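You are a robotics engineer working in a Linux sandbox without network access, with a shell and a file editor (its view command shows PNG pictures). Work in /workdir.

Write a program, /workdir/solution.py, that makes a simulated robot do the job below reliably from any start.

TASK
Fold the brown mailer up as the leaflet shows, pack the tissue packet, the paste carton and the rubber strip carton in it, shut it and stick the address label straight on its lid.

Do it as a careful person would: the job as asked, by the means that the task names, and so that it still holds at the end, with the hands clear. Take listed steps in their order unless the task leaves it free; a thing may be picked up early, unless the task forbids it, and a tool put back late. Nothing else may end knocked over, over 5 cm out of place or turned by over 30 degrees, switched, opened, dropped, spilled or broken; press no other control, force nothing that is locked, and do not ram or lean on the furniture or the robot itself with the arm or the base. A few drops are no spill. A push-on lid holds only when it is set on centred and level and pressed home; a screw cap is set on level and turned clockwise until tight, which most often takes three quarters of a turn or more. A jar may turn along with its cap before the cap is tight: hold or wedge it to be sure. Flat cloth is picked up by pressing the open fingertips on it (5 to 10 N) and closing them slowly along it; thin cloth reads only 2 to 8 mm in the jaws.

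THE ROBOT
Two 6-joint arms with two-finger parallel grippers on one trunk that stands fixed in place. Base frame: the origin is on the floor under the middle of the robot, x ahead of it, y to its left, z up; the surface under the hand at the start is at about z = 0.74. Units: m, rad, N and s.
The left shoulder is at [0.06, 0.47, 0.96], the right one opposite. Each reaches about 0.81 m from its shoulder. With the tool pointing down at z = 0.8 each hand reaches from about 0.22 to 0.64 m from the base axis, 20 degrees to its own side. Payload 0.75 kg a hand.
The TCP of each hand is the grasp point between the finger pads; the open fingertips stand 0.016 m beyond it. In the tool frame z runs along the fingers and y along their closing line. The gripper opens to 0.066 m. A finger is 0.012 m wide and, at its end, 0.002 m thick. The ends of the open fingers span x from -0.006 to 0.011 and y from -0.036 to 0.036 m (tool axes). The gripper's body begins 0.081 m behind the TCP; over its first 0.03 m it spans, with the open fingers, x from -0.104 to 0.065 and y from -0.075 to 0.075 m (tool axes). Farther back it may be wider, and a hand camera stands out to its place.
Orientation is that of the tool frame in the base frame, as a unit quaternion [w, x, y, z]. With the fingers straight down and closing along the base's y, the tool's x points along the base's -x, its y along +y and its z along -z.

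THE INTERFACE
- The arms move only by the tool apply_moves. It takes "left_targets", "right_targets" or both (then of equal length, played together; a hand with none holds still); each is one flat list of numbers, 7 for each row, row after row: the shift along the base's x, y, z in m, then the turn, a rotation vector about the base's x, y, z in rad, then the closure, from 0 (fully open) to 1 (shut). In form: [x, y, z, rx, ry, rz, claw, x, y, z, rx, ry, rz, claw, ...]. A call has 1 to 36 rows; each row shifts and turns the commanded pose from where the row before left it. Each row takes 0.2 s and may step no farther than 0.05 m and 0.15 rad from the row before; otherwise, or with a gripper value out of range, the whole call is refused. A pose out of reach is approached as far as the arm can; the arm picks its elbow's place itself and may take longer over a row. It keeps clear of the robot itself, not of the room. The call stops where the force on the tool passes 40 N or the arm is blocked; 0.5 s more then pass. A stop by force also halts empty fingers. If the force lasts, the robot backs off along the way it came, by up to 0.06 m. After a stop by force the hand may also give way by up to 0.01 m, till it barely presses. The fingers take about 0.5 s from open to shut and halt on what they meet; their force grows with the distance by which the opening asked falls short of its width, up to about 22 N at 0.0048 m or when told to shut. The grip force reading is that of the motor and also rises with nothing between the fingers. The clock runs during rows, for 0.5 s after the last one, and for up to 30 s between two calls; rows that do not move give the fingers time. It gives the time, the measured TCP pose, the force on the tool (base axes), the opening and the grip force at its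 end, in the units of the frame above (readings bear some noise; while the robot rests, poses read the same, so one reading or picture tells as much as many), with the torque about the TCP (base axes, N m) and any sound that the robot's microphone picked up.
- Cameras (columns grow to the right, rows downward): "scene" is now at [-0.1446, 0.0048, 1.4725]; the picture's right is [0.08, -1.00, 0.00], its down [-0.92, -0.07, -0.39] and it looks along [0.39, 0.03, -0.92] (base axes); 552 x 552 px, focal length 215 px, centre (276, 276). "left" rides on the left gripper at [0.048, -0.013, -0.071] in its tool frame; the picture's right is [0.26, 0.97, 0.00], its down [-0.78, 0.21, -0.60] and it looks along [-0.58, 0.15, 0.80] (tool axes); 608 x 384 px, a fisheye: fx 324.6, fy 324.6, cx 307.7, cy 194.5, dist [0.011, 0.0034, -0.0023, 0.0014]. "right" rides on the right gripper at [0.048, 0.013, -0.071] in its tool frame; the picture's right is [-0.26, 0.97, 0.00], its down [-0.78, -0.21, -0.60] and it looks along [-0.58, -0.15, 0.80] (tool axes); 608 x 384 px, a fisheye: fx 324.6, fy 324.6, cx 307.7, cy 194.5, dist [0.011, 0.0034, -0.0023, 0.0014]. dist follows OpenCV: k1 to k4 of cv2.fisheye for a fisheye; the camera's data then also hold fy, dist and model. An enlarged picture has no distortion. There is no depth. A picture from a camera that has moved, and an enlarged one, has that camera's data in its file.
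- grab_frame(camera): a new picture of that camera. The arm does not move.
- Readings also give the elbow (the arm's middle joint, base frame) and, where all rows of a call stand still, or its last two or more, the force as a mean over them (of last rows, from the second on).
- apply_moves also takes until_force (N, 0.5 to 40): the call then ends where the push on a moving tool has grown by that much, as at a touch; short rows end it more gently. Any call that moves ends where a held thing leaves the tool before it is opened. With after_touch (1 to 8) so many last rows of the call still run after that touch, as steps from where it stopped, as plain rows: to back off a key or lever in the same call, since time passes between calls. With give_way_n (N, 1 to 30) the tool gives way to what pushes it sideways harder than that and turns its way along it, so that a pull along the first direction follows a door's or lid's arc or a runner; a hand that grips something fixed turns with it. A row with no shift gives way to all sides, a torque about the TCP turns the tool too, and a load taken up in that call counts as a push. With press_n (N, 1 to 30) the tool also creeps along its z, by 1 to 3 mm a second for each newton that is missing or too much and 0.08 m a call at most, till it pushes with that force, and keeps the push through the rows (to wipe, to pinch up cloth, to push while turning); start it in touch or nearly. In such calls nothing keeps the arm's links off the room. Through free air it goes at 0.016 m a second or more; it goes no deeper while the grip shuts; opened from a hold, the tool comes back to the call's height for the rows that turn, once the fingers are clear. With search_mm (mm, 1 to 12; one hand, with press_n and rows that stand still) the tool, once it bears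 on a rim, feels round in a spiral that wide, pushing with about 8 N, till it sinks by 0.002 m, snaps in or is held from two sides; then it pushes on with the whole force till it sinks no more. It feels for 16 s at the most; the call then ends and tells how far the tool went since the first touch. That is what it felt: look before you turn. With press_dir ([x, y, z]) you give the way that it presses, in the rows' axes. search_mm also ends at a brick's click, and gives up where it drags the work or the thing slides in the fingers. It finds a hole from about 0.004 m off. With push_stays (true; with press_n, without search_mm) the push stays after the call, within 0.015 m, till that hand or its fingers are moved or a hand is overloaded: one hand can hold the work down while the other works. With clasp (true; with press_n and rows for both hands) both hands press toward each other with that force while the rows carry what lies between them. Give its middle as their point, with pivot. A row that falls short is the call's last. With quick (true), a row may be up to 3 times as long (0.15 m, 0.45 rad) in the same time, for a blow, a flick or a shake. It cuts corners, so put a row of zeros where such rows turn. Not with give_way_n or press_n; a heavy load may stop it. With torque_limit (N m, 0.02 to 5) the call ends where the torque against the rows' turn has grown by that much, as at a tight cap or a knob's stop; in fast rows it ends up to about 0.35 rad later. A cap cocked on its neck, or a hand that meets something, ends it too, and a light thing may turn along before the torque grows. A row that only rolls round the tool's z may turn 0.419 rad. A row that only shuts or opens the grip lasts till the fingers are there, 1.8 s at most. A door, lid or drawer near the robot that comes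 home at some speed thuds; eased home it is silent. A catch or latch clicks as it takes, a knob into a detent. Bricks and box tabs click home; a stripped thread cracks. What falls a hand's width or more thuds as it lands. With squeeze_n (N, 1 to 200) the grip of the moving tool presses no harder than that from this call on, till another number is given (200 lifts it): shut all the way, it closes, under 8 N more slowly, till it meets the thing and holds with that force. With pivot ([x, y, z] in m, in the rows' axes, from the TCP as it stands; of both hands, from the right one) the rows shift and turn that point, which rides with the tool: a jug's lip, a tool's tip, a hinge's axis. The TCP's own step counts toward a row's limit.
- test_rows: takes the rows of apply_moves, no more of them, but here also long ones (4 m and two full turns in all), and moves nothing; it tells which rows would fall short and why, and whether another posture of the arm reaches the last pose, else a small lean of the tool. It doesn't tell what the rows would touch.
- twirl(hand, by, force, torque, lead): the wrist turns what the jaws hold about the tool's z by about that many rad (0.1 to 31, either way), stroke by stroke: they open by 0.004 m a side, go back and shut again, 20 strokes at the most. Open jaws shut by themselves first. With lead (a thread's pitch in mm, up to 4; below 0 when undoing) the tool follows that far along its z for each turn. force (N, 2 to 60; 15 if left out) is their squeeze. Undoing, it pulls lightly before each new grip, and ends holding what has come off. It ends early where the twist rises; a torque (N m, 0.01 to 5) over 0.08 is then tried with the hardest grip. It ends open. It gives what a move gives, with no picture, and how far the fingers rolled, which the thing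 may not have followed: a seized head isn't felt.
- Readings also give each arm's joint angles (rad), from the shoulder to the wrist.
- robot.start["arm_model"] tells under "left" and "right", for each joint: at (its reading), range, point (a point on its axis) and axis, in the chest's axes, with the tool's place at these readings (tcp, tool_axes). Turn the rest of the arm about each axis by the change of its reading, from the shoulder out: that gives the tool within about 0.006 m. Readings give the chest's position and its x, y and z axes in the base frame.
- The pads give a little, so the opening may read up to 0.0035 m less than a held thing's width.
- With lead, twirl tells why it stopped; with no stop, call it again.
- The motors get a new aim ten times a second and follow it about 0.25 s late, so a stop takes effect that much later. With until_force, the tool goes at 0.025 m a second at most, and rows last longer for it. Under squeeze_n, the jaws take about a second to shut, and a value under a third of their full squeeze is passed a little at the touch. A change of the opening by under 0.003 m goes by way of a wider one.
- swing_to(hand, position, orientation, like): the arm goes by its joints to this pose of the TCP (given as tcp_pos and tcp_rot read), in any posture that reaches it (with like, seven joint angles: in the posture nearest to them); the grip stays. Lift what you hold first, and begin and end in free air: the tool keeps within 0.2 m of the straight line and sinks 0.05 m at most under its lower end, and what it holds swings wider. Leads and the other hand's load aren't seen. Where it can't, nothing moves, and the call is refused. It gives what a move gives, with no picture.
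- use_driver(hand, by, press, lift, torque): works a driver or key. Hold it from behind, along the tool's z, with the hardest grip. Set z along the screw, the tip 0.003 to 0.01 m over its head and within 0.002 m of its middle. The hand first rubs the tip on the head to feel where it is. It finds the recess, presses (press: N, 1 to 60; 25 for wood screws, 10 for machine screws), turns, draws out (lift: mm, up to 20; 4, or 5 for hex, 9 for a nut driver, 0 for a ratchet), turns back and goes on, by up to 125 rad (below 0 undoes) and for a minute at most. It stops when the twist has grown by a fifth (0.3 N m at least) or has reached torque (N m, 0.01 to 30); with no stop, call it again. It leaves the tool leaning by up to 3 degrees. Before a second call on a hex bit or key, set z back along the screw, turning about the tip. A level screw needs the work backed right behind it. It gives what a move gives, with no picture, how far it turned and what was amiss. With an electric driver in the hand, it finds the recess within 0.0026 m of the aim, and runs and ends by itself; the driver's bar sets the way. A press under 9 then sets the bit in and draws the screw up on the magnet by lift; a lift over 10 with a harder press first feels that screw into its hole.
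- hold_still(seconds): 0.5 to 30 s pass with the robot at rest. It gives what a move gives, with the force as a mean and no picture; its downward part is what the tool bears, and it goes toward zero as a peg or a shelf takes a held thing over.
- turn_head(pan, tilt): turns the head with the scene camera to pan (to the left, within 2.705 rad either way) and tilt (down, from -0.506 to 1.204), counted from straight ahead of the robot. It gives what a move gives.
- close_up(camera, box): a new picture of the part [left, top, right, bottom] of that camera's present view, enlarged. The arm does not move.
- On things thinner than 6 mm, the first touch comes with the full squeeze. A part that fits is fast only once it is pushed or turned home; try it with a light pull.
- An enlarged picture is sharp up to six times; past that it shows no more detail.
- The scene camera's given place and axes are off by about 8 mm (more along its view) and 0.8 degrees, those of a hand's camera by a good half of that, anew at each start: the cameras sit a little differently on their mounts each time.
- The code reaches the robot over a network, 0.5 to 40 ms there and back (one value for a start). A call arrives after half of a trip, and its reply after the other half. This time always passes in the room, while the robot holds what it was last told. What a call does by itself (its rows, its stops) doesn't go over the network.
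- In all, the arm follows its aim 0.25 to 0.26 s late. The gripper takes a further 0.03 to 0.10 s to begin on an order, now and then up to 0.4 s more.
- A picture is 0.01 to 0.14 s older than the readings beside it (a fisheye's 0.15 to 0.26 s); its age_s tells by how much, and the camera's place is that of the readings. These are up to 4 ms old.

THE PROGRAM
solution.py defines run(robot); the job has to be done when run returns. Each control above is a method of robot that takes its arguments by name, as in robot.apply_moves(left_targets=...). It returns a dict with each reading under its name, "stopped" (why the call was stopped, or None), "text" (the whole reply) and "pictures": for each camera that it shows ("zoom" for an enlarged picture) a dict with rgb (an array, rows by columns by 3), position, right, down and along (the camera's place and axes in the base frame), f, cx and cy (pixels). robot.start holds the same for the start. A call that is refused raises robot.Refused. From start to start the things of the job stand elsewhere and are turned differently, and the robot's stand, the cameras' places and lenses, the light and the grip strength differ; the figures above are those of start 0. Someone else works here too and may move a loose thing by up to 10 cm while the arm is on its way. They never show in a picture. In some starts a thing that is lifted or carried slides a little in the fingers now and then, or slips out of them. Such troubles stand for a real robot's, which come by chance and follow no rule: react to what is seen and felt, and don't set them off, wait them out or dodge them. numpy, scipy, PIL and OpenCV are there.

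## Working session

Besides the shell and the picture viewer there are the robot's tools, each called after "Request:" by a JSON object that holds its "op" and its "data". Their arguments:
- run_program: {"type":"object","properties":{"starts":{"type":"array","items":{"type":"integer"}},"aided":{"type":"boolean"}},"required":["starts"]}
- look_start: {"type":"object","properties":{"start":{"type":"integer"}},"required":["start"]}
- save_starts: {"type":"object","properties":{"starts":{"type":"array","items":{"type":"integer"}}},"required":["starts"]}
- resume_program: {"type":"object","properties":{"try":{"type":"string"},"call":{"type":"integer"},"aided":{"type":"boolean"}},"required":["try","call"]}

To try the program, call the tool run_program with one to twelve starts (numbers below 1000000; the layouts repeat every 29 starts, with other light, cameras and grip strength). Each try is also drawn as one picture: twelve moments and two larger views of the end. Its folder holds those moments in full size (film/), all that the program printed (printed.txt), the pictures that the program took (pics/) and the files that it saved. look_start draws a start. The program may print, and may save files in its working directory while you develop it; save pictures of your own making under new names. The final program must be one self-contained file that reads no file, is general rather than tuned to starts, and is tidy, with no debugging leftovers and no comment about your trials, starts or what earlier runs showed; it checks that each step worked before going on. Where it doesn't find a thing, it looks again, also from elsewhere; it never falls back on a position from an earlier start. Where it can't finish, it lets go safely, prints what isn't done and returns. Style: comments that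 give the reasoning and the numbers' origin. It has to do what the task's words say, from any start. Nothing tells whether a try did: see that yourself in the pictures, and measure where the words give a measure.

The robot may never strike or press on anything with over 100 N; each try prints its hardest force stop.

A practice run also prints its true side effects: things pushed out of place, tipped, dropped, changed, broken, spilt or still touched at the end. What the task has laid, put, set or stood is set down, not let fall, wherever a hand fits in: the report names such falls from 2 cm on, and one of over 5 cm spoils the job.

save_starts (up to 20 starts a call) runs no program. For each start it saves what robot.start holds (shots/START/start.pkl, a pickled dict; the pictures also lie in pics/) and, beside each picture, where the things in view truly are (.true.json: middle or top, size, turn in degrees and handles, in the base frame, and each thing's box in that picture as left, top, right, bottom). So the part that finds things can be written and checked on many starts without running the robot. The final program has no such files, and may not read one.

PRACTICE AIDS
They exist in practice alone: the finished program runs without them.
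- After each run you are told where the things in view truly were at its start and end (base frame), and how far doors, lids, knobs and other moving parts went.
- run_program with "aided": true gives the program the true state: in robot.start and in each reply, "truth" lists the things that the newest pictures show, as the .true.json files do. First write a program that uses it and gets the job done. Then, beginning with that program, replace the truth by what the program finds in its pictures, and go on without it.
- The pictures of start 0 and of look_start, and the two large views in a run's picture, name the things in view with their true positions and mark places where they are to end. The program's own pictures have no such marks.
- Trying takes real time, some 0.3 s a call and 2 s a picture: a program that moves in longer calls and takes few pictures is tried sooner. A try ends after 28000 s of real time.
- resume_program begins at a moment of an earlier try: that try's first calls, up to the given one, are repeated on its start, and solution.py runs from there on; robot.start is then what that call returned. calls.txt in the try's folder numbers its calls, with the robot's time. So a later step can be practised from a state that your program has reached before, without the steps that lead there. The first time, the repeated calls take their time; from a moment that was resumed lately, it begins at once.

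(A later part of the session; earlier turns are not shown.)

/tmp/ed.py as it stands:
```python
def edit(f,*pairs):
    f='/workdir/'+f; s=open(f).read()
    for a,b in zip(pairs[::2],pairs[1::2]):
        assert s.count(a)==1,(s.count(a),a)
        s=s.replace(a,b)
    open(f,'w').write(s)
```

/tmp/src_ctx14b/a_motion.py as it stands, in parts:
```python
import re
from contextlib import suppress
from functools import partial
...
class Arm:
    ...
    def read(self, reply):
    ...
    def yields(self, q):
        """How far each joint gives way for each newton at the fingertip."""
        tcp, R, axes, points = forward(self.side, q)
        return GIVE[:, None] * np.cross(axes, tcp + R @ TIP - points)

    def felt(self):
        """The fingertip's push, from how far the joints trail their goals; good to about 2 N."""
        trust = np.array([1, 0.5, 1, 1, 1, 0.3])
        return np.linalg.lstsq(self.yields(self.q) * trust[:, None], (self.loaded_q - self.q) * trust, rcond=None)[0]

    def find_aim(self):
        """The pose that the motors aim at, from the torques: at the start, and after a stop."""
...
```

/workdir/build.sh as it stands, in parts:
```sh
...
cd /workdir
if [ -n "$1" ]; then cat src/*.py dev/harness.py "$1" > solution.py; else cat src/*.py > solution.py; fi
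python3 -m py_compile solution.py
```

```bash
cd /workdir; cat > /tmp/e17.py <<'E'
exec(open('/tmp/ed.py').read())
felt='''    def felt(self):
        """The fingertip's push, from how far the joints trail their goals; good to about 2 N."""
        trust = np.array([1, 0.5, 1, 1, 1, 0.3])
        return np.linalg.lstsq(self.yields(self.q) * trust[:, None], (self.loaded_q - self.q) * trust, rcond=None)[0]

'''
edit('src/a_motion.py',felt,'','import re\nfrom contextlib','''"""Folds the mailer as its leaflet shows, packs the three goods, shuts the lid and sticks the label on.

The hand cameras first calibrate both arms against the flat blank. After that every step is followed
by a look, which fits a model of the creased card to a picture, and is repeated until it shows as done.
Places on the mailer are in mm in its own frame: x from the floor's middle toward the lid, y to the left,
z up from the mat. Crease angles are in degrees from flat, and a side is 1 (left) or -1 (right).
Card springs back, so creases are bent to about 150 degrees to make them rest at 90.
"""
import re
from contextlib''')
open('dev/harness.py','a').write('\n'+'\n'.join(l[4:] for l in felt.split('\n'))+'Arm.felt=felt\n')
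E
python /tmp/e17.py; sed -n 1,200p src/e_calib.py | grep -n '"""' | cut -c1-170; ./build.sh
```

```text
11:    """The robot with its cameras and joints calibrated against the blank."""
24:        """An enlarged picture from the head that takes in these points."""
34:        """Hands up and out to their own sides, where they hide nothing from the head."""
43:        """The blank's place as the uncalibrated head camera has it."""
66:        """Find the hand camera's place on the hand from the outline of its open fingers; the best fit so far counts."""
75:        """Joint readings, the hand camera's pose as the blank's outline gives it, and its certainty."""
91:        """Joint offsets of both arms and the blank's true place that best explain the sights."""
112:        """Look at the blank from working postures and learn the arms' errors from it; gives its true frame, or None."""
```

Request:
{"op": "run_program", "data": {"starts": [32,58,61,68,72,74,78,81,84,88,91,98]}}

```text
start 32: the program ran to its end; ended at 1195 s after 396 calls; force stops 0; side effects: none; picture: runs/098_start32/film.png
truly, at the start (base frame, m): brown mailer middle [0.348, 0.025, 0.75], turned -90.0 degrees; tissue packet middle [0.453, 0.263, 0.757], turned 4.0 degrees; brown mailer inside top [0.352, 0.025, 0.752], turned -90.0 degrees; paste carton middle [0.427, 0.388, 0.758], turned 147.0 degrees; rubber strip carton middle [0.322, 0.302, 0.757], turned 105.0 degrees; address label middle [0.42, -0.295, 0.824], turned -90.0 degrees; brown mailer right outer wall middle [0.348, -0.098, 0.75], turned to 0.0 degrees (shut 90.0, open 0.0); brown mailer right wall top middle [0.348, -0.13, 0.75], turned to -0.0 degrees (shut 90.0, open 0.0); brown mailer right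 back ear middle [0.423, -0.085, 0.75], turned to 0.0 degrees (shut 90.0, open 0.0); brown mailer right front ear middle [0.273, -0.085, 0.75], turned to -0.0 degrees (shut 90.0, open 0.0); brown mailer right inner wall middle [0.348, -0.161, 0.75], turned to -0.0 degrees (shut 90.0, open 0.0); brown mailer back wall middle [0.425, 0.025, 0.75], turned to -0.0 degrees (shut 90.0, open 0.0); brown mailer front wall middle [0.272, 0.025, 0.75], turned to 0.0 degrees (shut 90.0, open 0.0); packing board middle [0.42, 0.025, 0.744], turned -90.0 degrees; brown mailer right lid wing middle [0.499, -0.078, 0.75], turned to 0.0 degrees (shut 90.0, open 0.0); brown mailer lid middle [0.499, 0.025, 0.75], turned to -0.0 degrees (shut 90.0, open 0.0)
truly, at the end (base frame, m): brown mailer middle [0.377, 0.014, 0.75], turned -90.0 degrees; rubber strip carton middle [0.361, -0.03, 0.76], turned -88.0 degrees; address label middle [0.38, -0.007, 0.809], turned -89.0 degrees; bare wing panel middle [0.389, -0.595, 0.753], turned 90.0 degrees; label feeder middle [0.481, -0.295, 0.786], turned -90.0 degrees; bare tail panel middle [0.39, -0.67, 0.753], turned -90.0 degrees; ring weight middle [0.52, -0.61, 0.75], turned -90.0 degrees; brown mailer left wall top middle [0.377, 0.104, 0.809], turned to 83.4 degrees (shut 90.0, open 0.0); brown mailer left front ear middle [0.346, 0.104, 0.78], turned to 89.3 degrees (shut 90.0, open 0.0); brown mailer left outer wall middle [0.377, 0.108, 0.78], turned to 89.5 degrees (shut 90.0, open 0.0); brown mailer left inner wall middle [0.377, 0.1, 0.781], turned to 95.9 degrees (shut 90.0, open 0.0); bare wing panel middle [0.389, -0.75, 0.753], turned -90.0 degrees; brown mailer left lid wing middle [0.379, 0.095, 0.785], turned to 93.9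 degrees (shut 90.0, open 0.0); brown mailer right wall top middle [0.378, -0.076, 0.809], turned to 87.3 degrees (shut 90.0, open 0.0); brown mailer right front ear middle [0.348, -0.076, 0.78], turned to 89.4 degrees (shut 90.0, open 0.0); brown mailer right outer wall middle [0.378, -0.079, 0.78], turned to 89.5 degrees (shut 90.0, open 0.0)
truly, parts that move: brown mailer right outer wall turns from 90 (shut) to 0 (open) degrees: 0 at the start, 0 to 90.5 on the way, 89.5 at the end; brown mailer right wall top turns from 90 (shut) to 0 (open) degrees: -0 at the start, -0 to 87.3 on the way, 87.3 at the end; brown mailer right back ear turns from 90 (shut) to 0 (open) degrees: 0 at the start, -9.7 to 156.5 on the way, 89.4 at the end; brown mailer right front ear turns from 90 (shut) to 0 (open) degrees: -0 at the start, -24.1 to 157.4 on the way, 89.4 at the end; brown mailer right inner wall turns from 90 (shut) to 0 (open) degrees: -0 at the start, -0 to 114.9 on the way, 92 at the end; brown mailer back wall turns from 90 (shut) to 0 (open) degrees: -0 at the start, -0 to 146.2 on the way, 91.3 at the end; brown mailer front wall turns from 90 (shut) to 0 (open) degrees: 0 at the start, 0 to 144.9 on the way, 82.9 at the end; brown mailer right lid wing turns from 90 (shut) to 0 (open) degrees: 0 at the start, -0.1 to 161.3 on the way, 94.4 at the end
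The mailer is folded, packed, shut and labelled.

start 58: the program ran to its end; ended at 1336 s after 457 calls; force stops 0; side effects: none; picture: runs/098_start58/film.png
truly, at the start (base frame, m): brown mailer middle [0.244, 0.014, 0.75], turned -90.0 degrees; tissue packet middle [0.465, 0.354, 0.757], turned -59.0 degrees; brown mailer inside top [0.248, 0.014, 0.752], turned -90.0 degrees; paste carton middle [0.433, 0.242, 0.758], turned 9.0 degrees; rubber strip carton middle [0.368, 0.419, 0.757], turned 106.0 degrees; address label middle [0.314, -0.306, 0.824], turned -90.0 degrees; brown mailer back wall middle [0.32, 0.014, 0.75], turned to -0.0 degrees (shut 90.0, open 0.0); brown mailer lid middle [0.395, 0.013, 0.75], turned to -0.0 degrees (shut 90.0, open 0.0); packing board middle [0.316, 0.014, 0.744], turned -90.0 degrees; brown mailer right lid wing middle [0.394, -0.09, 0.75], turned to 0.0 degrees (shut 90.0, open 0.0); brown mailer right back ear middle [0.318, -0.097, 0.75], turned to 0.0 degrees (shut 90.0, open 0.0); brown mailer tuck flap middle [0.466, 0.013, 0.75], turned to -0.0 degrees (shut 90.0, open 0.0); brown mailer left lid wing middle [0.396, 0.116, 0.75], turned to 0.0 degrees (shut 90.0, open 0.0); brown mailer left back ear middle [0.319, 0.124, 0.75], turned to 0.0 degrees (shut 90.0, open 0.0); brown mailer right outer wall middle [0.243, -0.108, 0.75], turned to 0.0 degrees (shut 90.0, open 0.0); brown mailer left outer wall middle [0.245, 0.137, 0.75], turned to 0.0 degrees (shut 90.0, open 0.0)
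truly, at the end (base frame, m): brown mailer middle [0.356, 0.006, 0.75], turned -94.0 degrees; rubber strip carton middle [0.333, -0.037, 0.76], turned -95.0 degrees; address label middle [0.359, -0.015, 0.809], turned -94.0 degrees; label feeder middle [0.375, -0.306, 0.786], turned -90.0 degrees; bare wing panel middle [0.29, -0.595, 0.753], turned 90.0 degrees; ring weight middle [0.42, -0.61, 0.75], turned -90.0 degrees; bare tail panel middle [0.29, -0.67, 0.753], turned -90.0 degrees; ring weight middle [0.485, -0.61, 0.75], turned -90.0 degrees; ring weight middle [0.42, -0.675, 0.75], turned -90.0 degrees; brown mailer left wall top middle [0.362, 0.096, 0.809], turned to 82.4 degrees (shut 90.0, open 0.0); bare wing panel middle [0.29, -0.75, 0.753], turned -90.0 degrees; brown mailer left front ear middle [0.332, 0.098, 0.78], turned to 89.4 degrees (shut 90.0, open 0.0); brown mailer left outer wall middle [0.362, 0.099, 0.78], turned to 89.6 degrees (shut 90.0, open 0.0); brown mailer right wall top middle [0.351, -0.084, 0.809], turned to 85.5 degrees (shut 90.0, open 0.0); brown mailer left inner wall middle [0.361, 0.092, 0.781], turned to 96.9 degrees (shut 90.0, open 0.0); brown mailer left lid wing middle [0.363, 0.086, 0.785], turned to 95.1 degrees (shut 90.0, open 0.0)
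truly, parts that move: brown mailer back wall turns from 90 (shut) to 0 (open) degrees: -0 at the start, -0.1 to 145.4 on the way, 91.3 at the end; brown mailer lid turns from 90 (shut) to 0 (open) degrees: -0 at the start, -2.8 to 91.6 on the way, 91.6 at the end; brown mailer right lid wing turns from 90 (shut) to 0 (open) degrees: 0 at the start, -35 to 161.5 on the way, 94 at the end; brown mailer right back ear turns from 90 (shut) to 0 (open) degrees: 0 at the start, -8.5 to 159.2 on the way, 89.4 at the end; brown mailer tuck flap turns from 90 (shut) to 0 (open) degrees: -0 at the start, -0 to 124.2 on the way, 87.9 at the end; brown mailer left lid wing turns from 90 (shut) to 0 (open) degrees: 0 at the start, -3.1 to 162.1 on the way, 95.1 at the end; brown mailer left back ear turns from 90 (shut) to 0 (open) degrees: 0 at the start, -20.9 to 155.2 on the way, 89.3 at the end; brown mailer right outer wall turns from 90 (shut) to 0 (open) degrees: 0 at the start, 0 to 90.5 on the way, 89.5 at the end
moving the goods out of the way: the paste carton isn't where it was
The mailer is folded, packed, shut and labelled.

start 61: the program ran to its end; ended at 1331 s after 454 calls; force stops 0; side effects: none; picture: runs/098_start61/film.png
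truly, at the start (base frame, m): brown mailer middle [0.348, 0.025, 0.75], turned -90.0 degrees; tissue packet middle [0.453, 0.263, 0.757], turned 4.0 degrees; brown mailer inside top [0.352, 0.025, 0.752], turned -90.0 degrees; paste carton middle [0.427, 0.388, 0.758], turned 147.0 degrees; rubber strip carton middle [0.322, 0.302, 0.757], turned 105.0 degrees; address label middle [0.42, -0.295, 0.824], turned -90.0 degrees; brown mailer left inner wall middle [0.348, 0.211, 0.75], turned to -0.0 degrees (shut 90.0, open 0.0); brown mailer left wall top middle [0.348, 0.18, 0.75], turned to -0.0 degrees (shut 90.0, open 0.0); brown mailer left outer wall middle [0.348, 0.148, 0.75], turned to 0.0 degrees (shut 90.0, open 0.0); brown mailer right front ear middle [0.273, -0.085, 0.75], turned to -0.0 degrees (shut 90.0, open 0.0); brown mailer right outer wall middle [0.348, -0.098, 0.75], turned to 0.0 degrees (shut 90.0, open 0.0); brown mailer left back ear middle [0.423, 0.135, 0.75], turned to 0.0 degrees (shut 90.0, open 0.0); brown mailer front wall middle [0.272, 0.025, 0.75], turned to 0.0 degrees (shut 90.0, open 0.0); brown mailer right wall top middle [0.348, -0.13, 0.75], turned to -0.0 degrees (shut 90.0, open 0.0); brown mailer left front ear middle [0.273, 0.135, 0.75], turned to -0.0 degrees (shut 90.0, open 0.0); brown mailer right inner wall middle [0.348, -0.161, 0.75], turned to -0.0 degrees (shut 90.0, open 0.0)
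truly, at the end (base frame, m): brown mailer middle [0.369, 0.017, 0.75], turned -93.0 degrees; rubber strip carton middle [0.351, -0.027, 0.76], turned -92.0 degrees; address label middle [0.37, -0.005, 0.808], turned -92.0 degrees; bare wing panel middle [0.389, -0.595, 0.753], turned 90.0 degrees; label feeder middle [0.481, -0.295, 0.786], turned -90.0 degrees; bare tail panel middle [0.39, -0.67, 0.753], turned -90.0 degrees; ring weight middle [0.52, -0.61, 0.75], turned -90.0 degrees; brown mailer left wall top middle [0.373, 0.107, 0.809], turned to 81.5 degrees (shut 90.0, open 0.0); brown mailer left front ear middle [0.344, 0.108, 0.779], turned to 89.4 degrees (shut 90.0, open 0.0); brown mailer left outer wall middle [0.373, 0.111, 0.78], turned to 89.6 degrees (shut 90.0, open 0.0); brown mailer left inner wall middle [0.373, 0.103, 0.781], turned to 97.7 degrees (shut 90.0, open 0.0); brown mailer left lid wing middle [0.374, 0.097, 0.785], turned to 94.7 degrees (shut 90.0, open 0.0); bare wing panel middle [0.389, -0.75, 0.753], turned -90.0 degrees; brown mailer right wall top middle [0.365, -0.073, 0.809], turned to 87.8 degrees (shut 90.0, open 0.0); brown mailer right front ear middle [0.336, -0.072, 0.779], turned to 89.4 degrees (shut 90.0, open 0.0); brown mailer right outer wall middle [0.365, -0.076, 0.78], turned to 89.5 degrees (shut 90.0, open 0.0)
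truly, parts that move: brown mailer left inner wall turns from 90 (shut) to 0 (open) degrees: -0 at the start, -0 to 101.8 on the way, 97.7 at the end; brown mailer left wall top turns from 90 (shut) to 0 (open) degrees: -0 at the start, -0 to 81.5 on the way, 81.5 at the end; brown mailer left outer wall turns from 90 (shut) to 0 (open) degrees: 0 at the start, -2.7 to 90.4 on the way, 89.6 at the end; brown mailer right front ear turns from 90 (shut) to 0 (open) degrees: -0 at the start, -49.5 to 155.9 on the way, 89.4 at the end; brown mailer right outer wall turns from 90 (shut) to 0 (open) degrees: 0 at the start, 0 to 90.5 on the way, 89.5 at the end; brown mailer left back ear turns from 90 (shut) to 0 (open) degrees: 0 at the start, -23.6 to 152.4 on the way, 89.3 at the end; brown mailer front wall turns from 90 (shut) to 0 (open) degrees: 0 at the start, 0 to 146.4 on the way, 85.9 at the end; brown mailer right wall top turns from 90 (shut) to 0 (open) degrees: -0 at the start, -0 to 87.8 on the way, 87.8 at the end
The mailer is folded, packed, shut and labelled.

start 68: the program ran to its end; ended at 1264 s after 425 calls; force stops 0; side effects: none; picture: runs/098_start68/film.png
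truly, at the start (base frame, m): brown mailer middle [0.34, 0.085, 0.75], turned -90.0 degrees; tissue packet middle [0.499, 0.337, 0.757], turned 123.0 degrees; brown mailer inside top [0.344, 0.085, 0.752], turned -90.0 degrees; paste carton middle [0.306, 0.474, 0.758], turned 6.0 degrees; rubber strip carton middle [0.41, 0.38, 0.757], turned 12.0 degrees; address label middle [0.41, -0.235, 0.824], turned -90.0 degrees; brown mailer right front ear middle [0.264, -0.024, 0.75], turned to -0.0 degrees (shut 90.0, open 0.0); brown mailer right outer wall middle [0.339, -0.037, 0.75], turned to 0.0 degrees (shut 90.0, open 0.0); brown mailer front wall middle [0.264, 0.086, 0.75], turned to 0.0 degrees (shut 90.0, open 0.0); brown mailer right wall top middle [0.339, -0.069, 0.75], turned to -0.0 degrees (shut 90.0, open 0.0); brown mailer right inner wall middle [0.338, -0.101, 0.75], turned to -0.0 degrees (shut 90.0, open 0.0); brown mailer right back ear middle [0.414, -0.026, 0.75], turned to 0.0 degrees (shut 90.0, open 0.0); brown mailer back wall middle [0.416, 0.085, 0.75], turned to -0.0 degrees (shut 90.0, open 0.0); packing board middle [0.412, 0.085, 0.744], turned -90.0 degrees; brown mailer left front ear middle [0.266, 0.197, 0.75], turned to -0.0 degrees (shut 90.0, open 0.0); brown mailer left outer wall middle [0.341, 0.208, 0.75], turned to 0.0 degrees (shut 90.0, open 0.0)
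truly, at the end (base frame, m): brown mailer middle [0.366, 0.013, 0.75], turned -88.0 degrees; rubber strip carton middle [0.348, -0.032, 0.76], turned 91.0 degrees; address label middle [0.371, -0.007, 0.808], turned -88.0 degrees; bare wing panel middle [0.389, -0.545, 0.753], turned 90.0 degrees; bare tail panel middle [0.39, -0.62, 0.753], turned -90.0 degrees; label feeder middle [0.471, -0.236, 0.786], turned -90.0 degrees; ring weight middle [0.52, -0.56, 0.75], turned -90.0 degrees; bare wing panel middle [0.389, -0.7, 0.753], turned -90.0 degrees; ring weight middle [0.52, -0.625, 0.75], turned -90.0 degrees; brown mailer left wall top middle [0.364, 0.103, 0.809], turned to 81.6 degrees (shut 90.0, open 0.0); brown mailer left front ear middle [0.332, 0.102, 0.781], turned to 89.8 degrees (shut 90.0, open 0.0); brown mailer right wall top middle [0.369, -0.077, 0.809], turned to 81.0 degrees (shut 90.0, open 0.0); brown mailer left outer wall middle [0.364, 0.107, 0.78], turned to 89.6 degrees (shut 90.0, open 0.0); brown mailer left inner wall middle [0.364, 0.1, 0.781], turned to 97.6 degrees (shut 90.0, open 0.0); brown mailer right front ear middle [0.337, -0.078, 0.781], turned to 89.6 degrees (shut 90.0, open 0.0); ring weight middle [0.585, -0.56, 0.75], turned -90.0 degrees
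truly, parts that move: brown mailer right front ear turns from 90 (shut) to 0 (open) degrees: -0 at the start, -42.8 to 156.8 on the way, 89.6 at the end; brown mailer right outer wall turns from 90 (shut) to 0 (open) degrees: 0 at the start, 0 to 90.5 on the way, 89.6 at the end; brown mailer front wall turns from 90 (shut) to 0 (open) degrees: 0 at the start, 0 to 143.2 on the way, 81 at the end; brown mailer right wall top turns from 90 (shut) to 0 (open) degrees: -0 at the start, -0 to 81 on the way, 81 at the end; brown mailer right inner wall turns from 90 (shut) to 0 (open) degrees: -0 at the start, -0 to 117.9 on the way, 98.2 at the end; brown mailer right back ear turns from 90 (shut) to 0 (open) degrees: 0 at the start, -4.3 to 157.6 on the way, 89.4 at the end; brown mailer back wall turns from 90 (shut) to 0 (open) degrees: -0 at the start, -0 to 143.6 on the way, 91.3 at the end; brown mailer left front ear turns from 90 (shut) to 0 (open) degrees: -0 at the start, -7.6 to 155.5 on the way, 89.8 at the end
packing the goods: the paste carton isn't where it was
The mailer is folded, packed, shut and labelled.

start 72: the program ran to its end; ended at 1232 s after 417 calls; force stops 0; side effects: none; picture: runs/098_start72/film.png
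truly, at the start (base frame, m): brown mailer middle [0.391, -0.117, 0.75], turned -90.0 degrees; tissue packet middle [0.559, 0.278, 0.757], turned 71.0 degrees; brown mailer inside top [0.395, -0.117, 0.752], turned -90.0 degrees; paste carton middle [0.427, 0.303, 0.758], turned -174.0 degrees; rubber strip carton middle [0.442, 0.24, 0.757], turned 36.0 degrees; address label middle [0.461, -0.437, 0.824], turned -90.0 degrees; brown mailer back wall middle [0.467, -0.117, 0.75], turned to -0.0 degrees (shut 90.0, open 0.0); brown mailer front wall middle [0.314, -0.116, 0.75], turned to 0.0 degrees (shut 90.0, open 0.0); packing board middle [0.463, -0.117, 0.744], turned -90.0 degrees; brown mailer right outer wall middle [0.39, -0.239, 0.75], turned to 0.0 degrees (shut 90.0, open 0.0); brown mailer right back ear middle [0.465, -0.228, 0.75], turned to 0.0 degrees (shut 90.0, open 0.0); brown mailer right front ear middle [0.315, -0.227, 0.75], turned to -0.0 degrees (shut 90.0, open 0.0); brown mailer right wall top middle [0.39, -0.272, 0.75], turned to -0.0 degrees (shut 90.0, open 0.0); brown mailer left outer wall middle [0.391, 0.006, 0.75], turned to 0.0 degrees (shut 90.0, open 0.0); brown mailer lid middle [0.542, -0.118, 0.75], turned to -0.0 degrees (shut 90.0, open 0.0); brown mailer left back ear middle [0.466, -0.007, 0.75], turned to 0.0 degrees (shut 90.0, open 0.0)
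truly, at the end (base frame, m): brown mailer middle [0.368, 0.019, 0.75], turned -90.0 degrees; brown mailer inside top [0.372, 0.019, 0.752], turned -90.0 degrees; rubber strip carton middle [0.352, -0.027, 0.76], turned 89.0 degrees; address label middle [0.368, -0.004, 0.809], turned -91.0 degrees; label feeder middle [0.522, -0.437, 0.786], turned -90.0 degrees; brown mailer left wall top middle [0.368, 0.109, 0.809], turned to 81.1 degrees (shut 90.0, open 0.0); brown mailer left front ear middle [0.337, 0.109, 0.781], turned to 89.3 degrees (shut 90.0, open 0.0); brown mailer left outer wall middle [0.368, 0.112, 0.78], turned to 89.6 degrees (shut 90.0, open 0.0); brown mailer left inner wall middle [0.368, 0.105, 0.781], turned to 98.2 degrees (shut 90.0, open 0.0); brown mailer left lid wing middle [0.37, 0.099, 0.785], turned to 95.0 degrees (shut 90.0, open 0.0); brown mailer left back ear middle [0.395, 0.109, 0.778], turned to 89.4 degrees (shut 90.0, open 0.0); brown mailer right wall top middle [0.367, -0.071, 0.809], turned to 85.8 degrees (shut 90.0, open 0.0); brown mailer right front ear middle [0.336, -0.071, 0.781], turned to 89.4 degrees (shut 90.0, open 0.0); bare wing panel middle [0.44, -0.745, 0.753], turned 90.0 degrees; brown mailer right outer wall middle [0.367, -0.075, 0.78], turned to 89.5 degrees (shut 90.0, open 0.0); brown mailer right inner wall middle [0.367, -0.067, 0.781], turned to 93.5 degrees (shut 90.0, open 0.0)
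truly, parts that move: brown mailer back wall turns from 90 (shut) to 0 (open) degrees: -0 at the start, -0.1 to 146.7 on the way, 91.1 at the end; brown mailer front wall turns from 90 (shut) to 0 (open) degrees: 0 at the start, 0 to 148.7 on the way, 81.8 at the end; brown mailer right outer wall turns from 90 (shut) to 0 (open) degrees: 0 at the start, -2.2 to 90.5 on the way, 89.5 at the end; brown mailer right back ear turns from 90 (shut) to 0 (open) degrees: 0 at the start, -24.6 to 154.2 on the way, 89.4 at the end; brown mailer right front ear turns from 90 (shut) to 0 (open) degrees: -0 at the start, -17.6 to 156.7 on the way, 89.4 at the end; brown mailer right wall top turns from 90 (shut) to 0 (open) degrees: -0 at the start, -0 to 85.8 on the way, 85.8 at the end; brown mailer left outer wall turns from 90 (shut) to 0 (open) degrees: 0 at the start, 0 to 90.5 on the way, 89.6 at the end; brown mailer lid turns from 90 (shut) to 0 (open) degrees: -0 at the start, -5.1 to 91.8 on the way, 91.8 at the end
The mailer is folded, packed, shut and labelled.

start 74: the program ran to its end; ended at 1246 s after 427 calls; force stops 1, the hardest at 40 N; side effects: none; picture: runs/098_start74/film.png
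truly, at the start (base frame, m): brown mailer middle [0.383, -0.099, 0.75], turned -90.0 degrees; tissue packet middle [0.603, 0.106, 0.757], turned 106.0 degrees; brown mailer inside top [0.387, -0.099, 0.752], turned -90.0 degrees; paste carton middle [0.572, 0.222, 0.758], turned 50.0 degrees; rubber strip carton middle [0.315, 0.228, 0.757], turned -164.0 degrees; address label middle [0.457, -0.419, 0.824], turned -90.0 degrees; brown mailer left inner wall middle [0.382, 0.087, 0.75], turned to -0.0 degrees (shut 90.0, open 0.0); brown mailer left wall top middle [0.382, 0.056, 0.75], turned to -0.0 degrees (shut 90.0, open 0.0); brown mailer right outer wall middle [0.384, -0.221, 0.75], turned to 0.0 degrees (shut 90.0, open 0.0); brown mailer left outer wall middle [0.383, 0.024, 0.75], turned to 0.0 degrees (shut 90.0, open 0.0); brown mailer left front ear middle [0.308, 0.011, 0.75], turned to -0.0 degrees (shut 90.0, open 0.0); brown mailer right front ear middle [0.309, -0.21, 0.75], turned to -0.0 degrees (shut 90.0, open 0.0); brown mailer right wall top middle [0.384, -0.254, 0.75], turned to -0.0 degrees (shut 90.0, open 0.0); brown mailer right back ear middle [0.458, -0.209, 0.75], turned to 0.0 degrees (shut 90.0, open 0.0); brown mailer right inner wall middle [0.384, -0.285, 0.75], turned to -0.0 degrees (shut 90.0, open 0.0); brown mailer front wall middle [0.307, -0.099, 0.75], turned to 0.0 degrees (shut 90.0, open 0.0)
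truly, at the end (base frame, m): brown mailer middle [0.354, 0.02, 0.75], turned -91.0 degrees; paste carton middle [0.353, 0.048, 0.761], turned 89.0 degrees; rubber strip carton middle [0.336, -0.024, 0.76], turned -90.0 degrees; address label middle [0.354, -0.003, 0.809], turned -91.0 degrees; label feeder middle [0.518, -0.418, 0.786], turned -90.0 degrees; brown mailer left wall top middle [0.355, 0.11, 0.809], turned to 82.6 degrees (shut 90.0, open 0.0); bare wing panel middle [0.439, -0.695, 0.753], turned 90.0 degrees; brown mailer left front ear middle [0.327, 0.11, 0.779], turned to 89.4 degrees (shut 90.0, open 0.0); brown mailer left outer wall middle [0.355, 0.113, 0.78], turned to 89.6 degrees (shut 90.0, open 0.0); brown mailer left inner wall middle [0.355, 0.106, 0.781], turned to 96.7 degrees (shut 90.0, open 0.0); brown mailer left lid wing middle [0.357, 0.1, 0.785], turned to 94.3 degrees (shut 90.0, open 0.0); brown mailer right wall top middle [0.352, -0.071, 0.809], turned to 86.9 degrees (shut 90.0, open 0.0); brown mailer right front ear middle [0.324, -0.07, 0.779], turned to 89.5 degrees (shut 90.0, open 0.0); brown mailer right outer wall middle [0.352, -0.074, 0.78], turned to 89.5 degrees (shut 90.0, open 0.0); brown mailer right inner wall middle [0.352, -0.067, 0.781], turned to 92.4 degrees (shut 90.0, open 0.0); brown mailer right lid wing middle [0.354, -0.061, 0.785], turned to 94.6 degrees (shut 90.0, open 0.0)
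truly, parts that move: brown mailer left inner wall turns from 90 (shut) to 0 (open) degrees: -0 at the start, -0 to 107.3 on the way, 96.7 at the end; brown mailer left wall top turns from 90 (shut) to 0 (open) degrees: -0 at the start, -0 to 82.6 on the way, 82.6 at the end; brown mailer right outer wall turns from 90 (shut) to 0 (open) degrees: 0 at the start, 0 to 90.5 on the way, 89.5 at the end; brown mailer left outer wall turns from 90 (shut) to 0 (open) degrees: 0 at the start, 0 to 90.5 on the way, 89.6 at the end; brown mailer left front ear turns from 90 (shut) to 0 (open) degrees: -0 at the start, -21.5 to 157 on the way, 89.4 at the end; brown mailer right front ear turns from 90 (shut) to 0 (open) degrees: -0 at the start, -8.9 to 157 on the way, 89.5 at the end; brown mailer right wall top turns from 90 (shut) to 0 (open) degrees: -0 at the start, -0 to 86.9 on the way, 86.9 at the end; brown mailer right back ear turns from 90 (shut) to 0 (open) degrees: 0 at the start, -22.7 to 152.1 on the way, 89.4 at the end
folding the left ears in: stopped in row 35 (left hand): the force on the tool passed its limit at 40 N
The mailer is folded, packed, shut and labelled.

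start 78: the program ran to its end; ended at 1217 s after 412 calls; force stops 0; side effects: none; picture: runs/098_start78/film.png
truly, at the start (base frame, m): brown mailer middle [0.345, 0.038, 0.75], turned -90.0 degrees; tissue packet middle [0.543, 0.286, 0.757], turned 82.0 degrees; brown mailer inside top [0.349, 0.038, 0.752], turned -90.0 degrees; paste carton middle [0.53, 0.404, 0.758], turned -179.0 degrees; rubber strip carton middle [0.308, 0.403, 0.757], turned -24.0 degrees; address label middle [0.417, -0.282, 0.824], turned -90.0 degrees; brown mailer right outer wall middle [0.345, -0.085, 0.75], turned to 0.0 degrees (shut 90.0, open 0.0); brown mailer right back ear middle [0.42, -0.073, 0.75], turned to 0.0 degrees (shut 90.0, open 0.0); brown mailer right wall top middle [0.345, -0.117, 0.75], turned to -0.0 degrees (shut 90.0, open 0.0); brown mailer right front ear middle [0.27, -0.073, 0.75], turned to -0.0 degrees (shut 90.0, open 0.0); brown mailer back wall middle [0.422, 0.038, 0.75], turned to -0.0 degrees (shut 90.0, open 0.0); brown mailer front wall middle [0.269, 0.038, 0.75], turned to 0.0 degrees (shut 90.0, open 0.0); packing board middle [0.417, 0.038, 0.744], turned -90.0 degrees; brown mailer right inner wall middle [0.345, -0.149, 0.75], turned to -0.0 degrees (shut 90.0, open 0.0); brown mailer right lid wing middle [0.496, -0.065, 0.75], turned to 0.0 degrees (shut 90.0, open 0.0); brown mailer lid middle [0.497, 0.037, 0.75], turned to -0.0 degrees (shut 90.0, open 0.0)
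truly, at the end (base frame, m): brown mailer middle [0.373, 0.017, 0.75], turned -91.0 degrees; rubber strip carton middle [0.354, -0.028, 0.76], turned 89.0 degrees; address label middle [0.374, -0.005, 0.808], turned -91.0 degrees; bare wing panel middle [0.389, -0.595, 0.753], turned 90.0 degrees; label feeder middle [0.478, -0.283, 0.786], turned -90.0 degrees; bare tail panel middle [0.39, -0.67, 0.753], turned -90.0 degrees; brown mailer left wall top middle [0.374, 0.107, 0.809], turned to 80.1 degrees (shut 90.0, open 0.0); ring weight middle [0.52, -0.61, 0.75], turned -90.0 degrees; brown mailer left front ear middle [0.345, 0.108, 0.78], turned to 89.4 degrees (shut 90.0, open 0.0); brown mailer left outer wall middle [0.375, 0.11, 0.78], turned to 89.6 degrees (shut 90.0, open 0.0); brown mailer left inner wall middle [0.374, 0.103, 0.781], turned to 99.0 degrees (shut 90.0, open 0.0); brown mailer left lid wing middle [0.376, 0.098, 0.785], turned to 93.9 degrees (shut 90.0, open 0.0); bare wing panel middle [0.389, -0.75, 0.753], turned -90.0 degrees; brown mailer right wall top middle [0.371, -0.073, 0.809], turned to 86.6 degrees (shut 90.0, open 0.0); brown mailer right front ear middle [0.341, -0.072, 0.78], turned to 89.4 degrees (shut 90.0, open 0.0); brown mailer right outer wall middle [0.37, -0.077, 0.78], turned to 89.5 degrees (shut 90.0, open 0.0)
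truly, parts that move: brown mailer right outer wall turns from 90 (shut) to 0 (open) degrees: 0 at the start, -1.5 to 90.5 on the way, 89.5 at the end; brown mailer right back ear turns from 90 (shut) to 0 (open) degrees: 0 at the start, -9.1 to 161 on the way, 89.4 at the end; brown mailer right wall top turns from 90 (shut) to 0 (open) degrees: -0 at the start, -0 to 86.6 on the way, 86.6 at the end; brown mailer right front ear turns from 90 (shut) to 0 (open) degrees: -0 at the start, -52.5 to 155.1 on the way, 89.4 at the end; brown mailer back wall turns from 90 (shut) to 0 (open) degrees: -0 at the start, -0 to 145.9 on the way, 91.3 at the end; brown mailer front wall turns from 90 (shut) to 0 (open) degrees: 0 at the start, 0 to 146.7 on the way, 84.9 at the end; brown mailer right inner wall turns from 90 (shut) to 0 (open) degrees: -0 at the start, -0 to 118.9 on the way, 92.7 at the end; brown mailer right lid wing turns from 90 (shut) to 0 (open) degrees: 0 at the start, -1.5 to 160.8 on the way, 93.8 at the end
The mailer is folded, packed, shut and labelled.

start 81: the program ran to its end; ended at 1158 s after 446 calls; force stops 0; side effects: parcel paste on the floor; parcel tissue was dropped, not set down; parcel paste was dropped, not set down; picture: runs/098_start81/film.png
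truly, at the start (base frame, m): brown mailer middle [0.395, 0.035, 0.75], turned -90.0 degrees; tissue packet middle [0.52, 0.418, 0.757], turned -74.0 degrees; brown mailer inside top [0.399, 0.035, 0.752], turned -90.0 degrees; paste carton middle [0.621, 0.194, 0.758], turned -72.0 degrees; rubber strip carton middle [0.31, 0.295, 0.757], turned -99.0 degrees; address label middle [0.466, -0.286, 0.824], turned -90.0 degrees; brown mailer right front ear middle [0.32, -0.075, 0.75], turned to -0.0 degrees (shut 90.0, open 0.0); brown mailer front wall middle [0.319, 0.035, 0.75], turned to 0.0 degrees (shut 90.0, open 0.0); brown mailer right outer wall middle [0.394, -0.088, 0.75], turned to 0.0 degrees (shut 90.0, open 0.0); brown mailer right wall top middle [0.394, -0.12, 0.75], turned to -0.0 degrees (shut 90.0, open 0.0); brown mailer left front ear middle [0.321, 0.146, 0.75], turned to -0.0 degrees (shut 90.0, open 0.0); brown mailer right inner wall middle [0.394, -0.151, 0.75], turned to -0.0 degrees (shut 90.0, open 0.0); brown mailer left wall top middle [0.396, 0.19, 0.75], turned to -0.0 degrees (shut 90.0, open 0.0); brown mailer left outer wall middle [0.396, 0.157, 0.75], turned to 0.0 degrees (shut 90.0, open 0.0); brown mailer left inner wall middle [0.396, 0.221, 0.75], turned to -0.0 degrees (shut 90.0, open 0.0); brown mailer right back ear middle [0.469, -0.076, 0.75], turned to 0.0 degrees (shut 90.0, open 0.0)
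truly, at the end (base frame, m): brown mailer middle [0.362, 0.018, 0.75], turned -90.0 degrees; tissue packet middle [0.386, 0.002, 0.76], turned -97.0 degrees; brown mailer inside top [0.366, 0.018, 0.752], turned -90.0 degrees; paste carton middle [0.149, 0.253, 0.013], turned 72.0 degrees; rubber strip carton middle [0.333, 0.331, 0.757], turned 179.0 degrees; address label middle [0.466, -0.285, 0.824], turned -90.0 degrees; bare wing panel middle [0.439, -0.595, 0.753], turned 90.0 degrees; label feeder middle [0.526, -0.286, 0.786], turned -90.0 degrees; bare tail panel middle [0.44, -0.67, 0.753], turned -90.0 degrees; brown mailer left lid wing middle [0.42, 0.121, 0.854], turned to -3.0 degrees (shut 90.0, open 0.0); brown mailer left wall top middle [0.362, 0.108, 0.808], turned to 94.3 degrees (shut 90.0, open 0.0); brown mailer left front ear middle [0.332, 0.108, 0.78], turned to 89.3 degrees (shut 90.0, open 0.0); brown mailer left outer wall middle [0.362, 0.111, 0.78], turned to 89.5 degrees (shut 90.0, open 0.0); brown mailer left inner wall middle [0.362, 0.104, 0.78], turned to 85.0 degrees (shut 90.0, open 0.0); brown mailer right lid wing middle [0.419, -0.085, 0.854], turned to -1.2 degrees (shut 90.0, open 0.0); brown mailer left back ear middle [0.391, 0.108, 0.78], turned to 89.3 degrees (shut 90.0, open 0.0)
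truly, parts that move: brown mailer right front ear turns from 90 (shut) to 0 (open) degrees: -0 at the start, -39.5 to 155.9 on the way, 89.4 at the end; brown mailer front wall turns from 90 (shut) to 0 (open) degrees: 0 at the start, 0 to 144.5 on the way, 84.5 at the end; brown mailer right outer wall turns from 90 (shut) to 0 (open) degrees: 0 at the start, 0 to 90.5 on the way, 89.6 at the end; brown mailer right wall top turns from 90 (shut) to 0 (open) degrees: -0 at the start, -0 to 80.7 on the way, 80.7 at the end; brown mailer left front ear turns from 90 (shut) to 0 (open) degrees: -0 at the start, -9.7 to 154.2 on the way, 89.3 at the end; brown mailer right inner wall turns from 90 (shut) to 0 (open) degrees: -0 at the start, -0 to 108.7 on the way, 98.7 at the end; brown mailer left wall top turns from 90 (shut) to 0 (open) degrees: -0 at the start, -0 to 94.8 on the way, 94.3 at the end; brown mailer left outer wall turns from 90 (shut) to 0 (open) degrees: 0 at the start, -2 to 90.4 on the way, 89.5 at the end
packing the goods: it isn't in the fingers
packing the goods: it isn't in the fingers
packing the goods: it isn't in the fingers
packing the goods: it isn't in the fingers
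packing the goods: the paste carton isn't where it was
packing the goods: it isn't in the fingers
Gave up: packing the goods didn't succeed. Not done: packing the goods; folding the lid's tuck and wings; shutting the lid; sticking the label on

start 84: the program ran to its end; ended at 1254 s after 433 calls; force stops 0; side effects: none; picture: runs/098_start84/film.png
truly, at the start (base frame, m): brown mailer middle [0.298, -0.025, 0.75], turned -90.0 degrees; tissue packet middle [0.479, 0.329, 0.757], turned -66.0 degrees; brown mailer inside top [0.302, -0.025, 0.752], turned -90.0 degrees; paste carton middle [0.305, 0.389, 0.758], turned 112.0 degrees; rubber strip carton middle [0.51, 0.178, 0.757], turned -19.0 degrees; address label middle [0.37, -0.345, 0.824], turned -90.0 degrees; brown mailer left inner wall middle [0.298, 0.161, 0.75], turned to -0.0 degrees (shut 90.0, open 0.0); brown mailer left wall top middle [0.298, 0.13, 0.75], turned to -0.0 degrees (shut 90.0, open 0.0); brown mailer back wall middle [0.375, -0.025, 0.75], turned to -0.0 degrees (shut 90.0, open 0.0); brown mailer left back ear middle [0.373, 0.085, 0.75], turned to 0.0 degrees (shut 90.0, open 0.0); packing board middle [0.37, -0.025, 0.744], turned -90.0 degrees; brown mailer right back ear middle [0.373, -0.135, 0.75], turned to 0.0 degrees (shut 90.0, open 0.0); brown mailer left outer wall middle [0.298, 0.098, 0.75], turned to 0.0 degrees (shut 90.0, open 0.0); brown mailer right outer wall middle [0.298, -0.148, 0.75], turned to 0.0 degrees (shut 90.0, open 0.0); brown mailer lid middle [0.449, -0.025, 0.75], turned to -0.0 degrees (shut 90.0, open 0.0); brown mailer right lid wing middle [0.449, -0.128, 0.75], turned to 0.0 degrees (shut 90.0, open 0.0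)
truly, at the end (base frame, m): brown mailer middle [0.366, 0.021, 0.75], turned -95.0 degrees; rubber strip carton middle [0.344, -0.023, 0.76], turned 85.0 degrees; address label middle [0.368, -0.001, 0.809], turned -94.0 degrees; label feeder middle [0.432, -0.345, 0.786], turned -90.0 degrees; bare wing panel middle [0.339, -0.645, 0.753], turned 90.0 degrees; bare tail panel middle [0.34, -0.72, 0.753], turned -90.0 degrees; ring weight middle [0.47, -0.66, 0.75], turned -90.0 degrees; brown mailer left wall top middle [0.373, 0.111, 0.809], turned to 83.7 degrees (shut 90.0, open 0.0); brown mailer left front ear middle [0.343, 0.114, 0.78], turned to 89.3 degrees (shut 90.0, open 0.0); brown mailer left outer wall middle [0.373, 0.115, 0.78], turned to 89.5 degrees (shut 90.0, open 0.0); brown mailer left inner wall middle [0.373, 0.107, 0.781], turned to 95.5 degrees (shut 90.0, open 0.0); brown mailer right wall top middle [0.358, -0.069, 0.809], turned to 83.9 degrees (shut 90.0, open 0.0); brown mailer left lid wing middle [0.374, 0.102, 0.785], turned to 93.6 degrees (shut 90.0, open 0.0); brown mailer right outer wall middle [0.358, -0.072, 0.78], turned to 89.5 degrees (shut 90.0, open 0.0); brown mailer right front ear middle [0.328, -0.066, 0.78], turned to 89.4 degrees (shut 90.0, open 0.0); brown mailer right inner wall middle [0.359, -0.065, 0.781], turned to 95.4 degrees (shut 90.0, open 0.0)
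truly, parts that move: brown mailer left inner wall turns from 90 (shut) to 0 (open) degrees: -0 at the start, -0 to 119.6 on the way, 95.5 at the end; brown mailer left wall top turns from 90 (shut) to 0 (open) degrees: -0 at the start, -0 to 86.1 on the way, 83.7 at the end; brown mailer back wall turns from 90 (shut) to 0 (open) degrees: -0 at the start, -0 to 145.6 on the way, 91.3 at the end; brown mailer left back ear turns from 90 (shut) to 0 (open) degrees: 0 at the start, -8.8 to 161.1 on the way, 89.3 at the end; brown mailer right back ear turns from 90 (shut) to 0 (open) degrees: 0 at the start, -21.5 to 154.2 on the way, 89.4 at the end; brown mailer left outer wall turns from 90 (shut) to 0 (open) degrees: 0 at the start, 0 to 90.5 on the way, 89.5 at the end; brown mailer right outer wall turns from 90 (shut) to 0 (open) degrees: 0 at the start, -1.5 to 90.5 on the way, 89.5 at the end; brown mailer lid turns from 90 (shut) to 0 (open) degrees: -0 at the start, -2.7 to 91.6 on the way, 91.6 at the end
The mailer is folded, packed, shut and labelled.

start 88: the program ran to its end; ended at 1219 s after 398 calls; force stops 0; side effects: none; picture: runs/098_start88/film.png
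truly, at the start (base frame, m): brown mailer middle [0.341, -0.078, 0.75], turned -89.0 degrees; tissue packet middle [0.436, 0.253, 0.757], turned 22.0 degrees; brown mailer inside top [0.345, -0.078, 0.752], turned -89.0 degrees; paste carton middle [0.464, 0.117, 0.758], turned -34.0 degrees; rubber strip carton middle [0.56, 0.254, 0.757], turned 76.0 degrees; address label middle [0.416, -0.397, 0.824], turned -89.0 degrees; brown mailer left inner wall middle [0.339, 0.108, 0.75], turned to -0.0 degrees (shut 90.0, open 0.0); brown mailer left wall top middle [0.339, 0.077, 0.75], turned to -0.0 degrees (shut 90.0, open 0.0); brown mailer left outer wall middle [0.34, 0.045, 0.75], turned to 0.0 degrees (shut 90.0, open 0.0); brown mailer left front ear middle [0.265, 0.032, 0.75], turned to -0.0 degrees (shut 90.0, open 0.0); brown mailer left back ear middle [0.415, 0.033, 0.75], turned to 0.0 degrees (shut 90.0, open 0.0); brown mailer front wall middle [0.265, -0.079, 0.75], turned to 0.0 degrees (shut 90.0, open 0.0); brown mailer right front ear middle [0.267, -0.189, 0.75], turned to -0.0 degrees (shut 90.0, open 0.0); brown mailer right outer wall middle [0.342, -0.2, 0.75], turned to 0.0 degrees (shut 90.0, open 0.0); brown mailer left lid wing middle [0.491, 0.026, 0.75], turned to 0.0 degrees (shut 90.0, open 0.0); brown mailer right wall top middle [0.342, -0.233, 0.75], turned to -0.0 degrees (shut 90.0, open 0.0)
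truly, at the end (base frame, m): brown mailer middle [0.37, 0.013, 0.75], turned -89.0 degrees; rubber strip carton middle [0.365, -0.033, 0.76], turned -87.0 degrees; address label middle [0.375, -0.008, 0.808], turned -89.0 degrees; label feeder middle [0.477, -0.397, 0.786], turned -89.0 degrees; bare wing panel middle [0.389, -0.695, 0.753], turned 90.0 degrees; brown mailer left wall top middle [0.369, 0.103, 0.809], turned to 79.7 degrees (shut 90.0, open 0.0); brown mailer left front ear middle [0.339, 0.103, 0.78], turned to 89.4 degrees (shut 90.0, open 0.0); brown mailer left outer wall middle [0.369, 0.107, 0.78], turned to 89.6 degrees (shut 90.0, open 0.0); brown mailer right wall top middle [0.371, -0.077, 0.809], turned to 86.9 degrees (shut 90.0, open 0.0); brown mailer left inner wall middle [0.369, 0.1, 0.782], turned to 99.5 degrees (shut 90.0, open 0.0); brown mailer left lid wing middle [0.37, 0.094, 0.785], turned to 94.5 degrees (shut 90.0, open 0.0); brown mailer right front ear middle [0.341, -0.077, 0.78], turned to 89.4 degrees (shut 90.0, open 0.0); brown mailer right outer wall middle [0.371, -0.08, 0.78], turned to 89.5 degrees (shut 90.0, open 0.0); brown mailer right inner wall middle [0.371, -0.073, 0.781], turned to 92.4 degrees (shut 90.0, open 0.0); brown mailer right lid wing middle [0.372, -0.067, 0.785], turned to 94.5 degrees (shut 90.0, open 0.0); bare tail panel middle [0.39, -0.77, 0.753], turned -90.0 degrees
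truly, parts that move: brown mailer left inner wall turns from 90 (shut) to 0 (open) degrees: -0 at the start, -0 to 118.6 on the way, 99.5 at the end; brown mailer left wall top turns from 90 (shut) to 0 (open) degrees: -0 at the start, -0 to 80.6 on the way, 79.7 at the end; brown mailer left outer wall turns from 90 (shut) to 0 (open) degrees: 0 at the start, 0 to 90.5 on the way, 89.6 at the end; brown mailer left front ear turns from 90 (shut) to 0 (open) degrees: -0 at the start, -27.6 to 155.9 on the way, 89.4 at the end; brown mailer left back ear turns from 90 (shut) to 0 (open) degrees: 0 at the start, -9.3 to 161 on the way, 89.4 at the end; brown mailer front wall turns from 90 (shut) to 0 (open) degrees: 0 at the start, 0 to 144.9 on the way, 83.5 at the end; brown mailer right front ear turns from 90 (shut) to 0 (open) degrees: -0 at the start, -10.6 to 155.4 on the way, 89.4 at the end; brown mailer right outer wall turns from 90 (shut) to 0 (open) degrees: 0 at the start, 0 to 90.5 on the way, 89.5 at the end
The mailer is folded, packed, shut and labelled.

start 91: the program ran to its end; ended at 1215 s after 391 calls; force stops 0; side effects: none; picture: runs/098_start91/film.png
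truly, at the start (base frame, m): brown mailer middle [0.34, -0.071, 0.75], turned -91.0 degrees; tissue packet middle [0.54, 0.251, 0.757], turned 44.0 degrees; brown mailer inside top [0.344, -0.071, 0.752], turned -91.0 degrees; paste carton middle [0.507, 0.146, 0.758], turned -14.0 degrees; rubber strip carton middle [0.318, 0.311, 0.757], turned 48.0 degrees; address label middle [0.408, -0.392, 0.824], turned -91.0 degrees; brown mailer left inner wall middle [0.343, 0.116, 0.75], turned to -0.0 degrees (shut 90.0, open 0.0); brown mailer back wall middle [0.417, -0.072, 0.75], turned to -0.0 degrees (shut 90.0, open 0.0); brown mailer left wall top middle [0.343, 0.084, 0.75], turned to -0.0 degrees (shut 90.0, open 0.0); brown mailer front wall middle [0.264, -0.069, 0.75], turned to 0.0 degrees (shut 90.0, open 0.0); brown mailer right outer wall middle [0.338, -0.193, 0.75], turned to 0.0 degrees (shut 90.0, open 0.0); packing board middle [0.412, -0.072, 0.744], turned -91.0 degrees; brown mailer right back ear middle [0.413, -0.182, 0.75], turned to 0.0 degrees (shut 90.0, open 0.0); brown mailer right front ear middle [0.264, -0.18, 0.75], turned to -0.0 degrees (shut 90.0, open 0.0); brown mailer right wall top middle [0.338, -0.225, 0.75], turned to -0.0 degrees (shut 90.0, open 0.0); brown mailer left outer wall middle [0.342, 0.052, 0.75], turned to 0.0 degrees (shut 90.0, open 0.0)
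truly, at the end (base frame, m): brown mailer middle [0.373, 0.015, 0.75], turned -88.0 degrees; rubber strip carton middle [0.357, -0.032, 0.76], turned -88.0 degrees; address label middle [0.378, -0.007, 0.809], turned -88.0 degrees; label feeder middle [0.469, -0.392, 0.786], turned -91.0 degrees; bare wing panel middle [0.39, -0.645, 0.753], turned 90.0 degrees; brown mailer left wall top middle [0.37, 0.105, 0.809], turned to 81.0 degrees (shut 90.0, open 0.0); bare tail panel middle [0.39, -0.72, 0.753], turned -90.0 degrees; brown mailer left front ear middle [0.341, 0.104, 0.779], turned to 89.4 degrees (shut 90.0, open 0.0); brown mailer left outer wall middle [0.37, 0.108, 0.78], turned to 89.6 degrees (shut 90.0, open 0.0); brown mailer left inner wall middle [0.37, 0.101, 0.781], turned to 98.2 degrees (shut 90.0, open 0.0); brown mailer right wall top middle [0.375, -0.076, 0.809], turned to 87.9 degrees (shut 90.0, open 0.0); brown mailer left lid wing middle [0.372, 0.095, 0.785], turned to 94.3 degrees (shut 90.0, open 0.0); brown mailer right front ear middle [0.346, -0.076, 0.779], turned to 89.5 degrees (shut 90.0, open 0.0); brown mailer right outer wall middle [0.375, -0.079, 0.78], turned to 89.5 degrees (shut 90.0, open 0.0); brown mailer right inner wall middle [0.375, -0.072, 0.781], turned to 91.4 degrees (shut 90.0, open 0.0); brown mailer right lid wing middle [0.376, -0.065, 0.785], turned to 95.7 degrees (shut 90.0, open 0.0)
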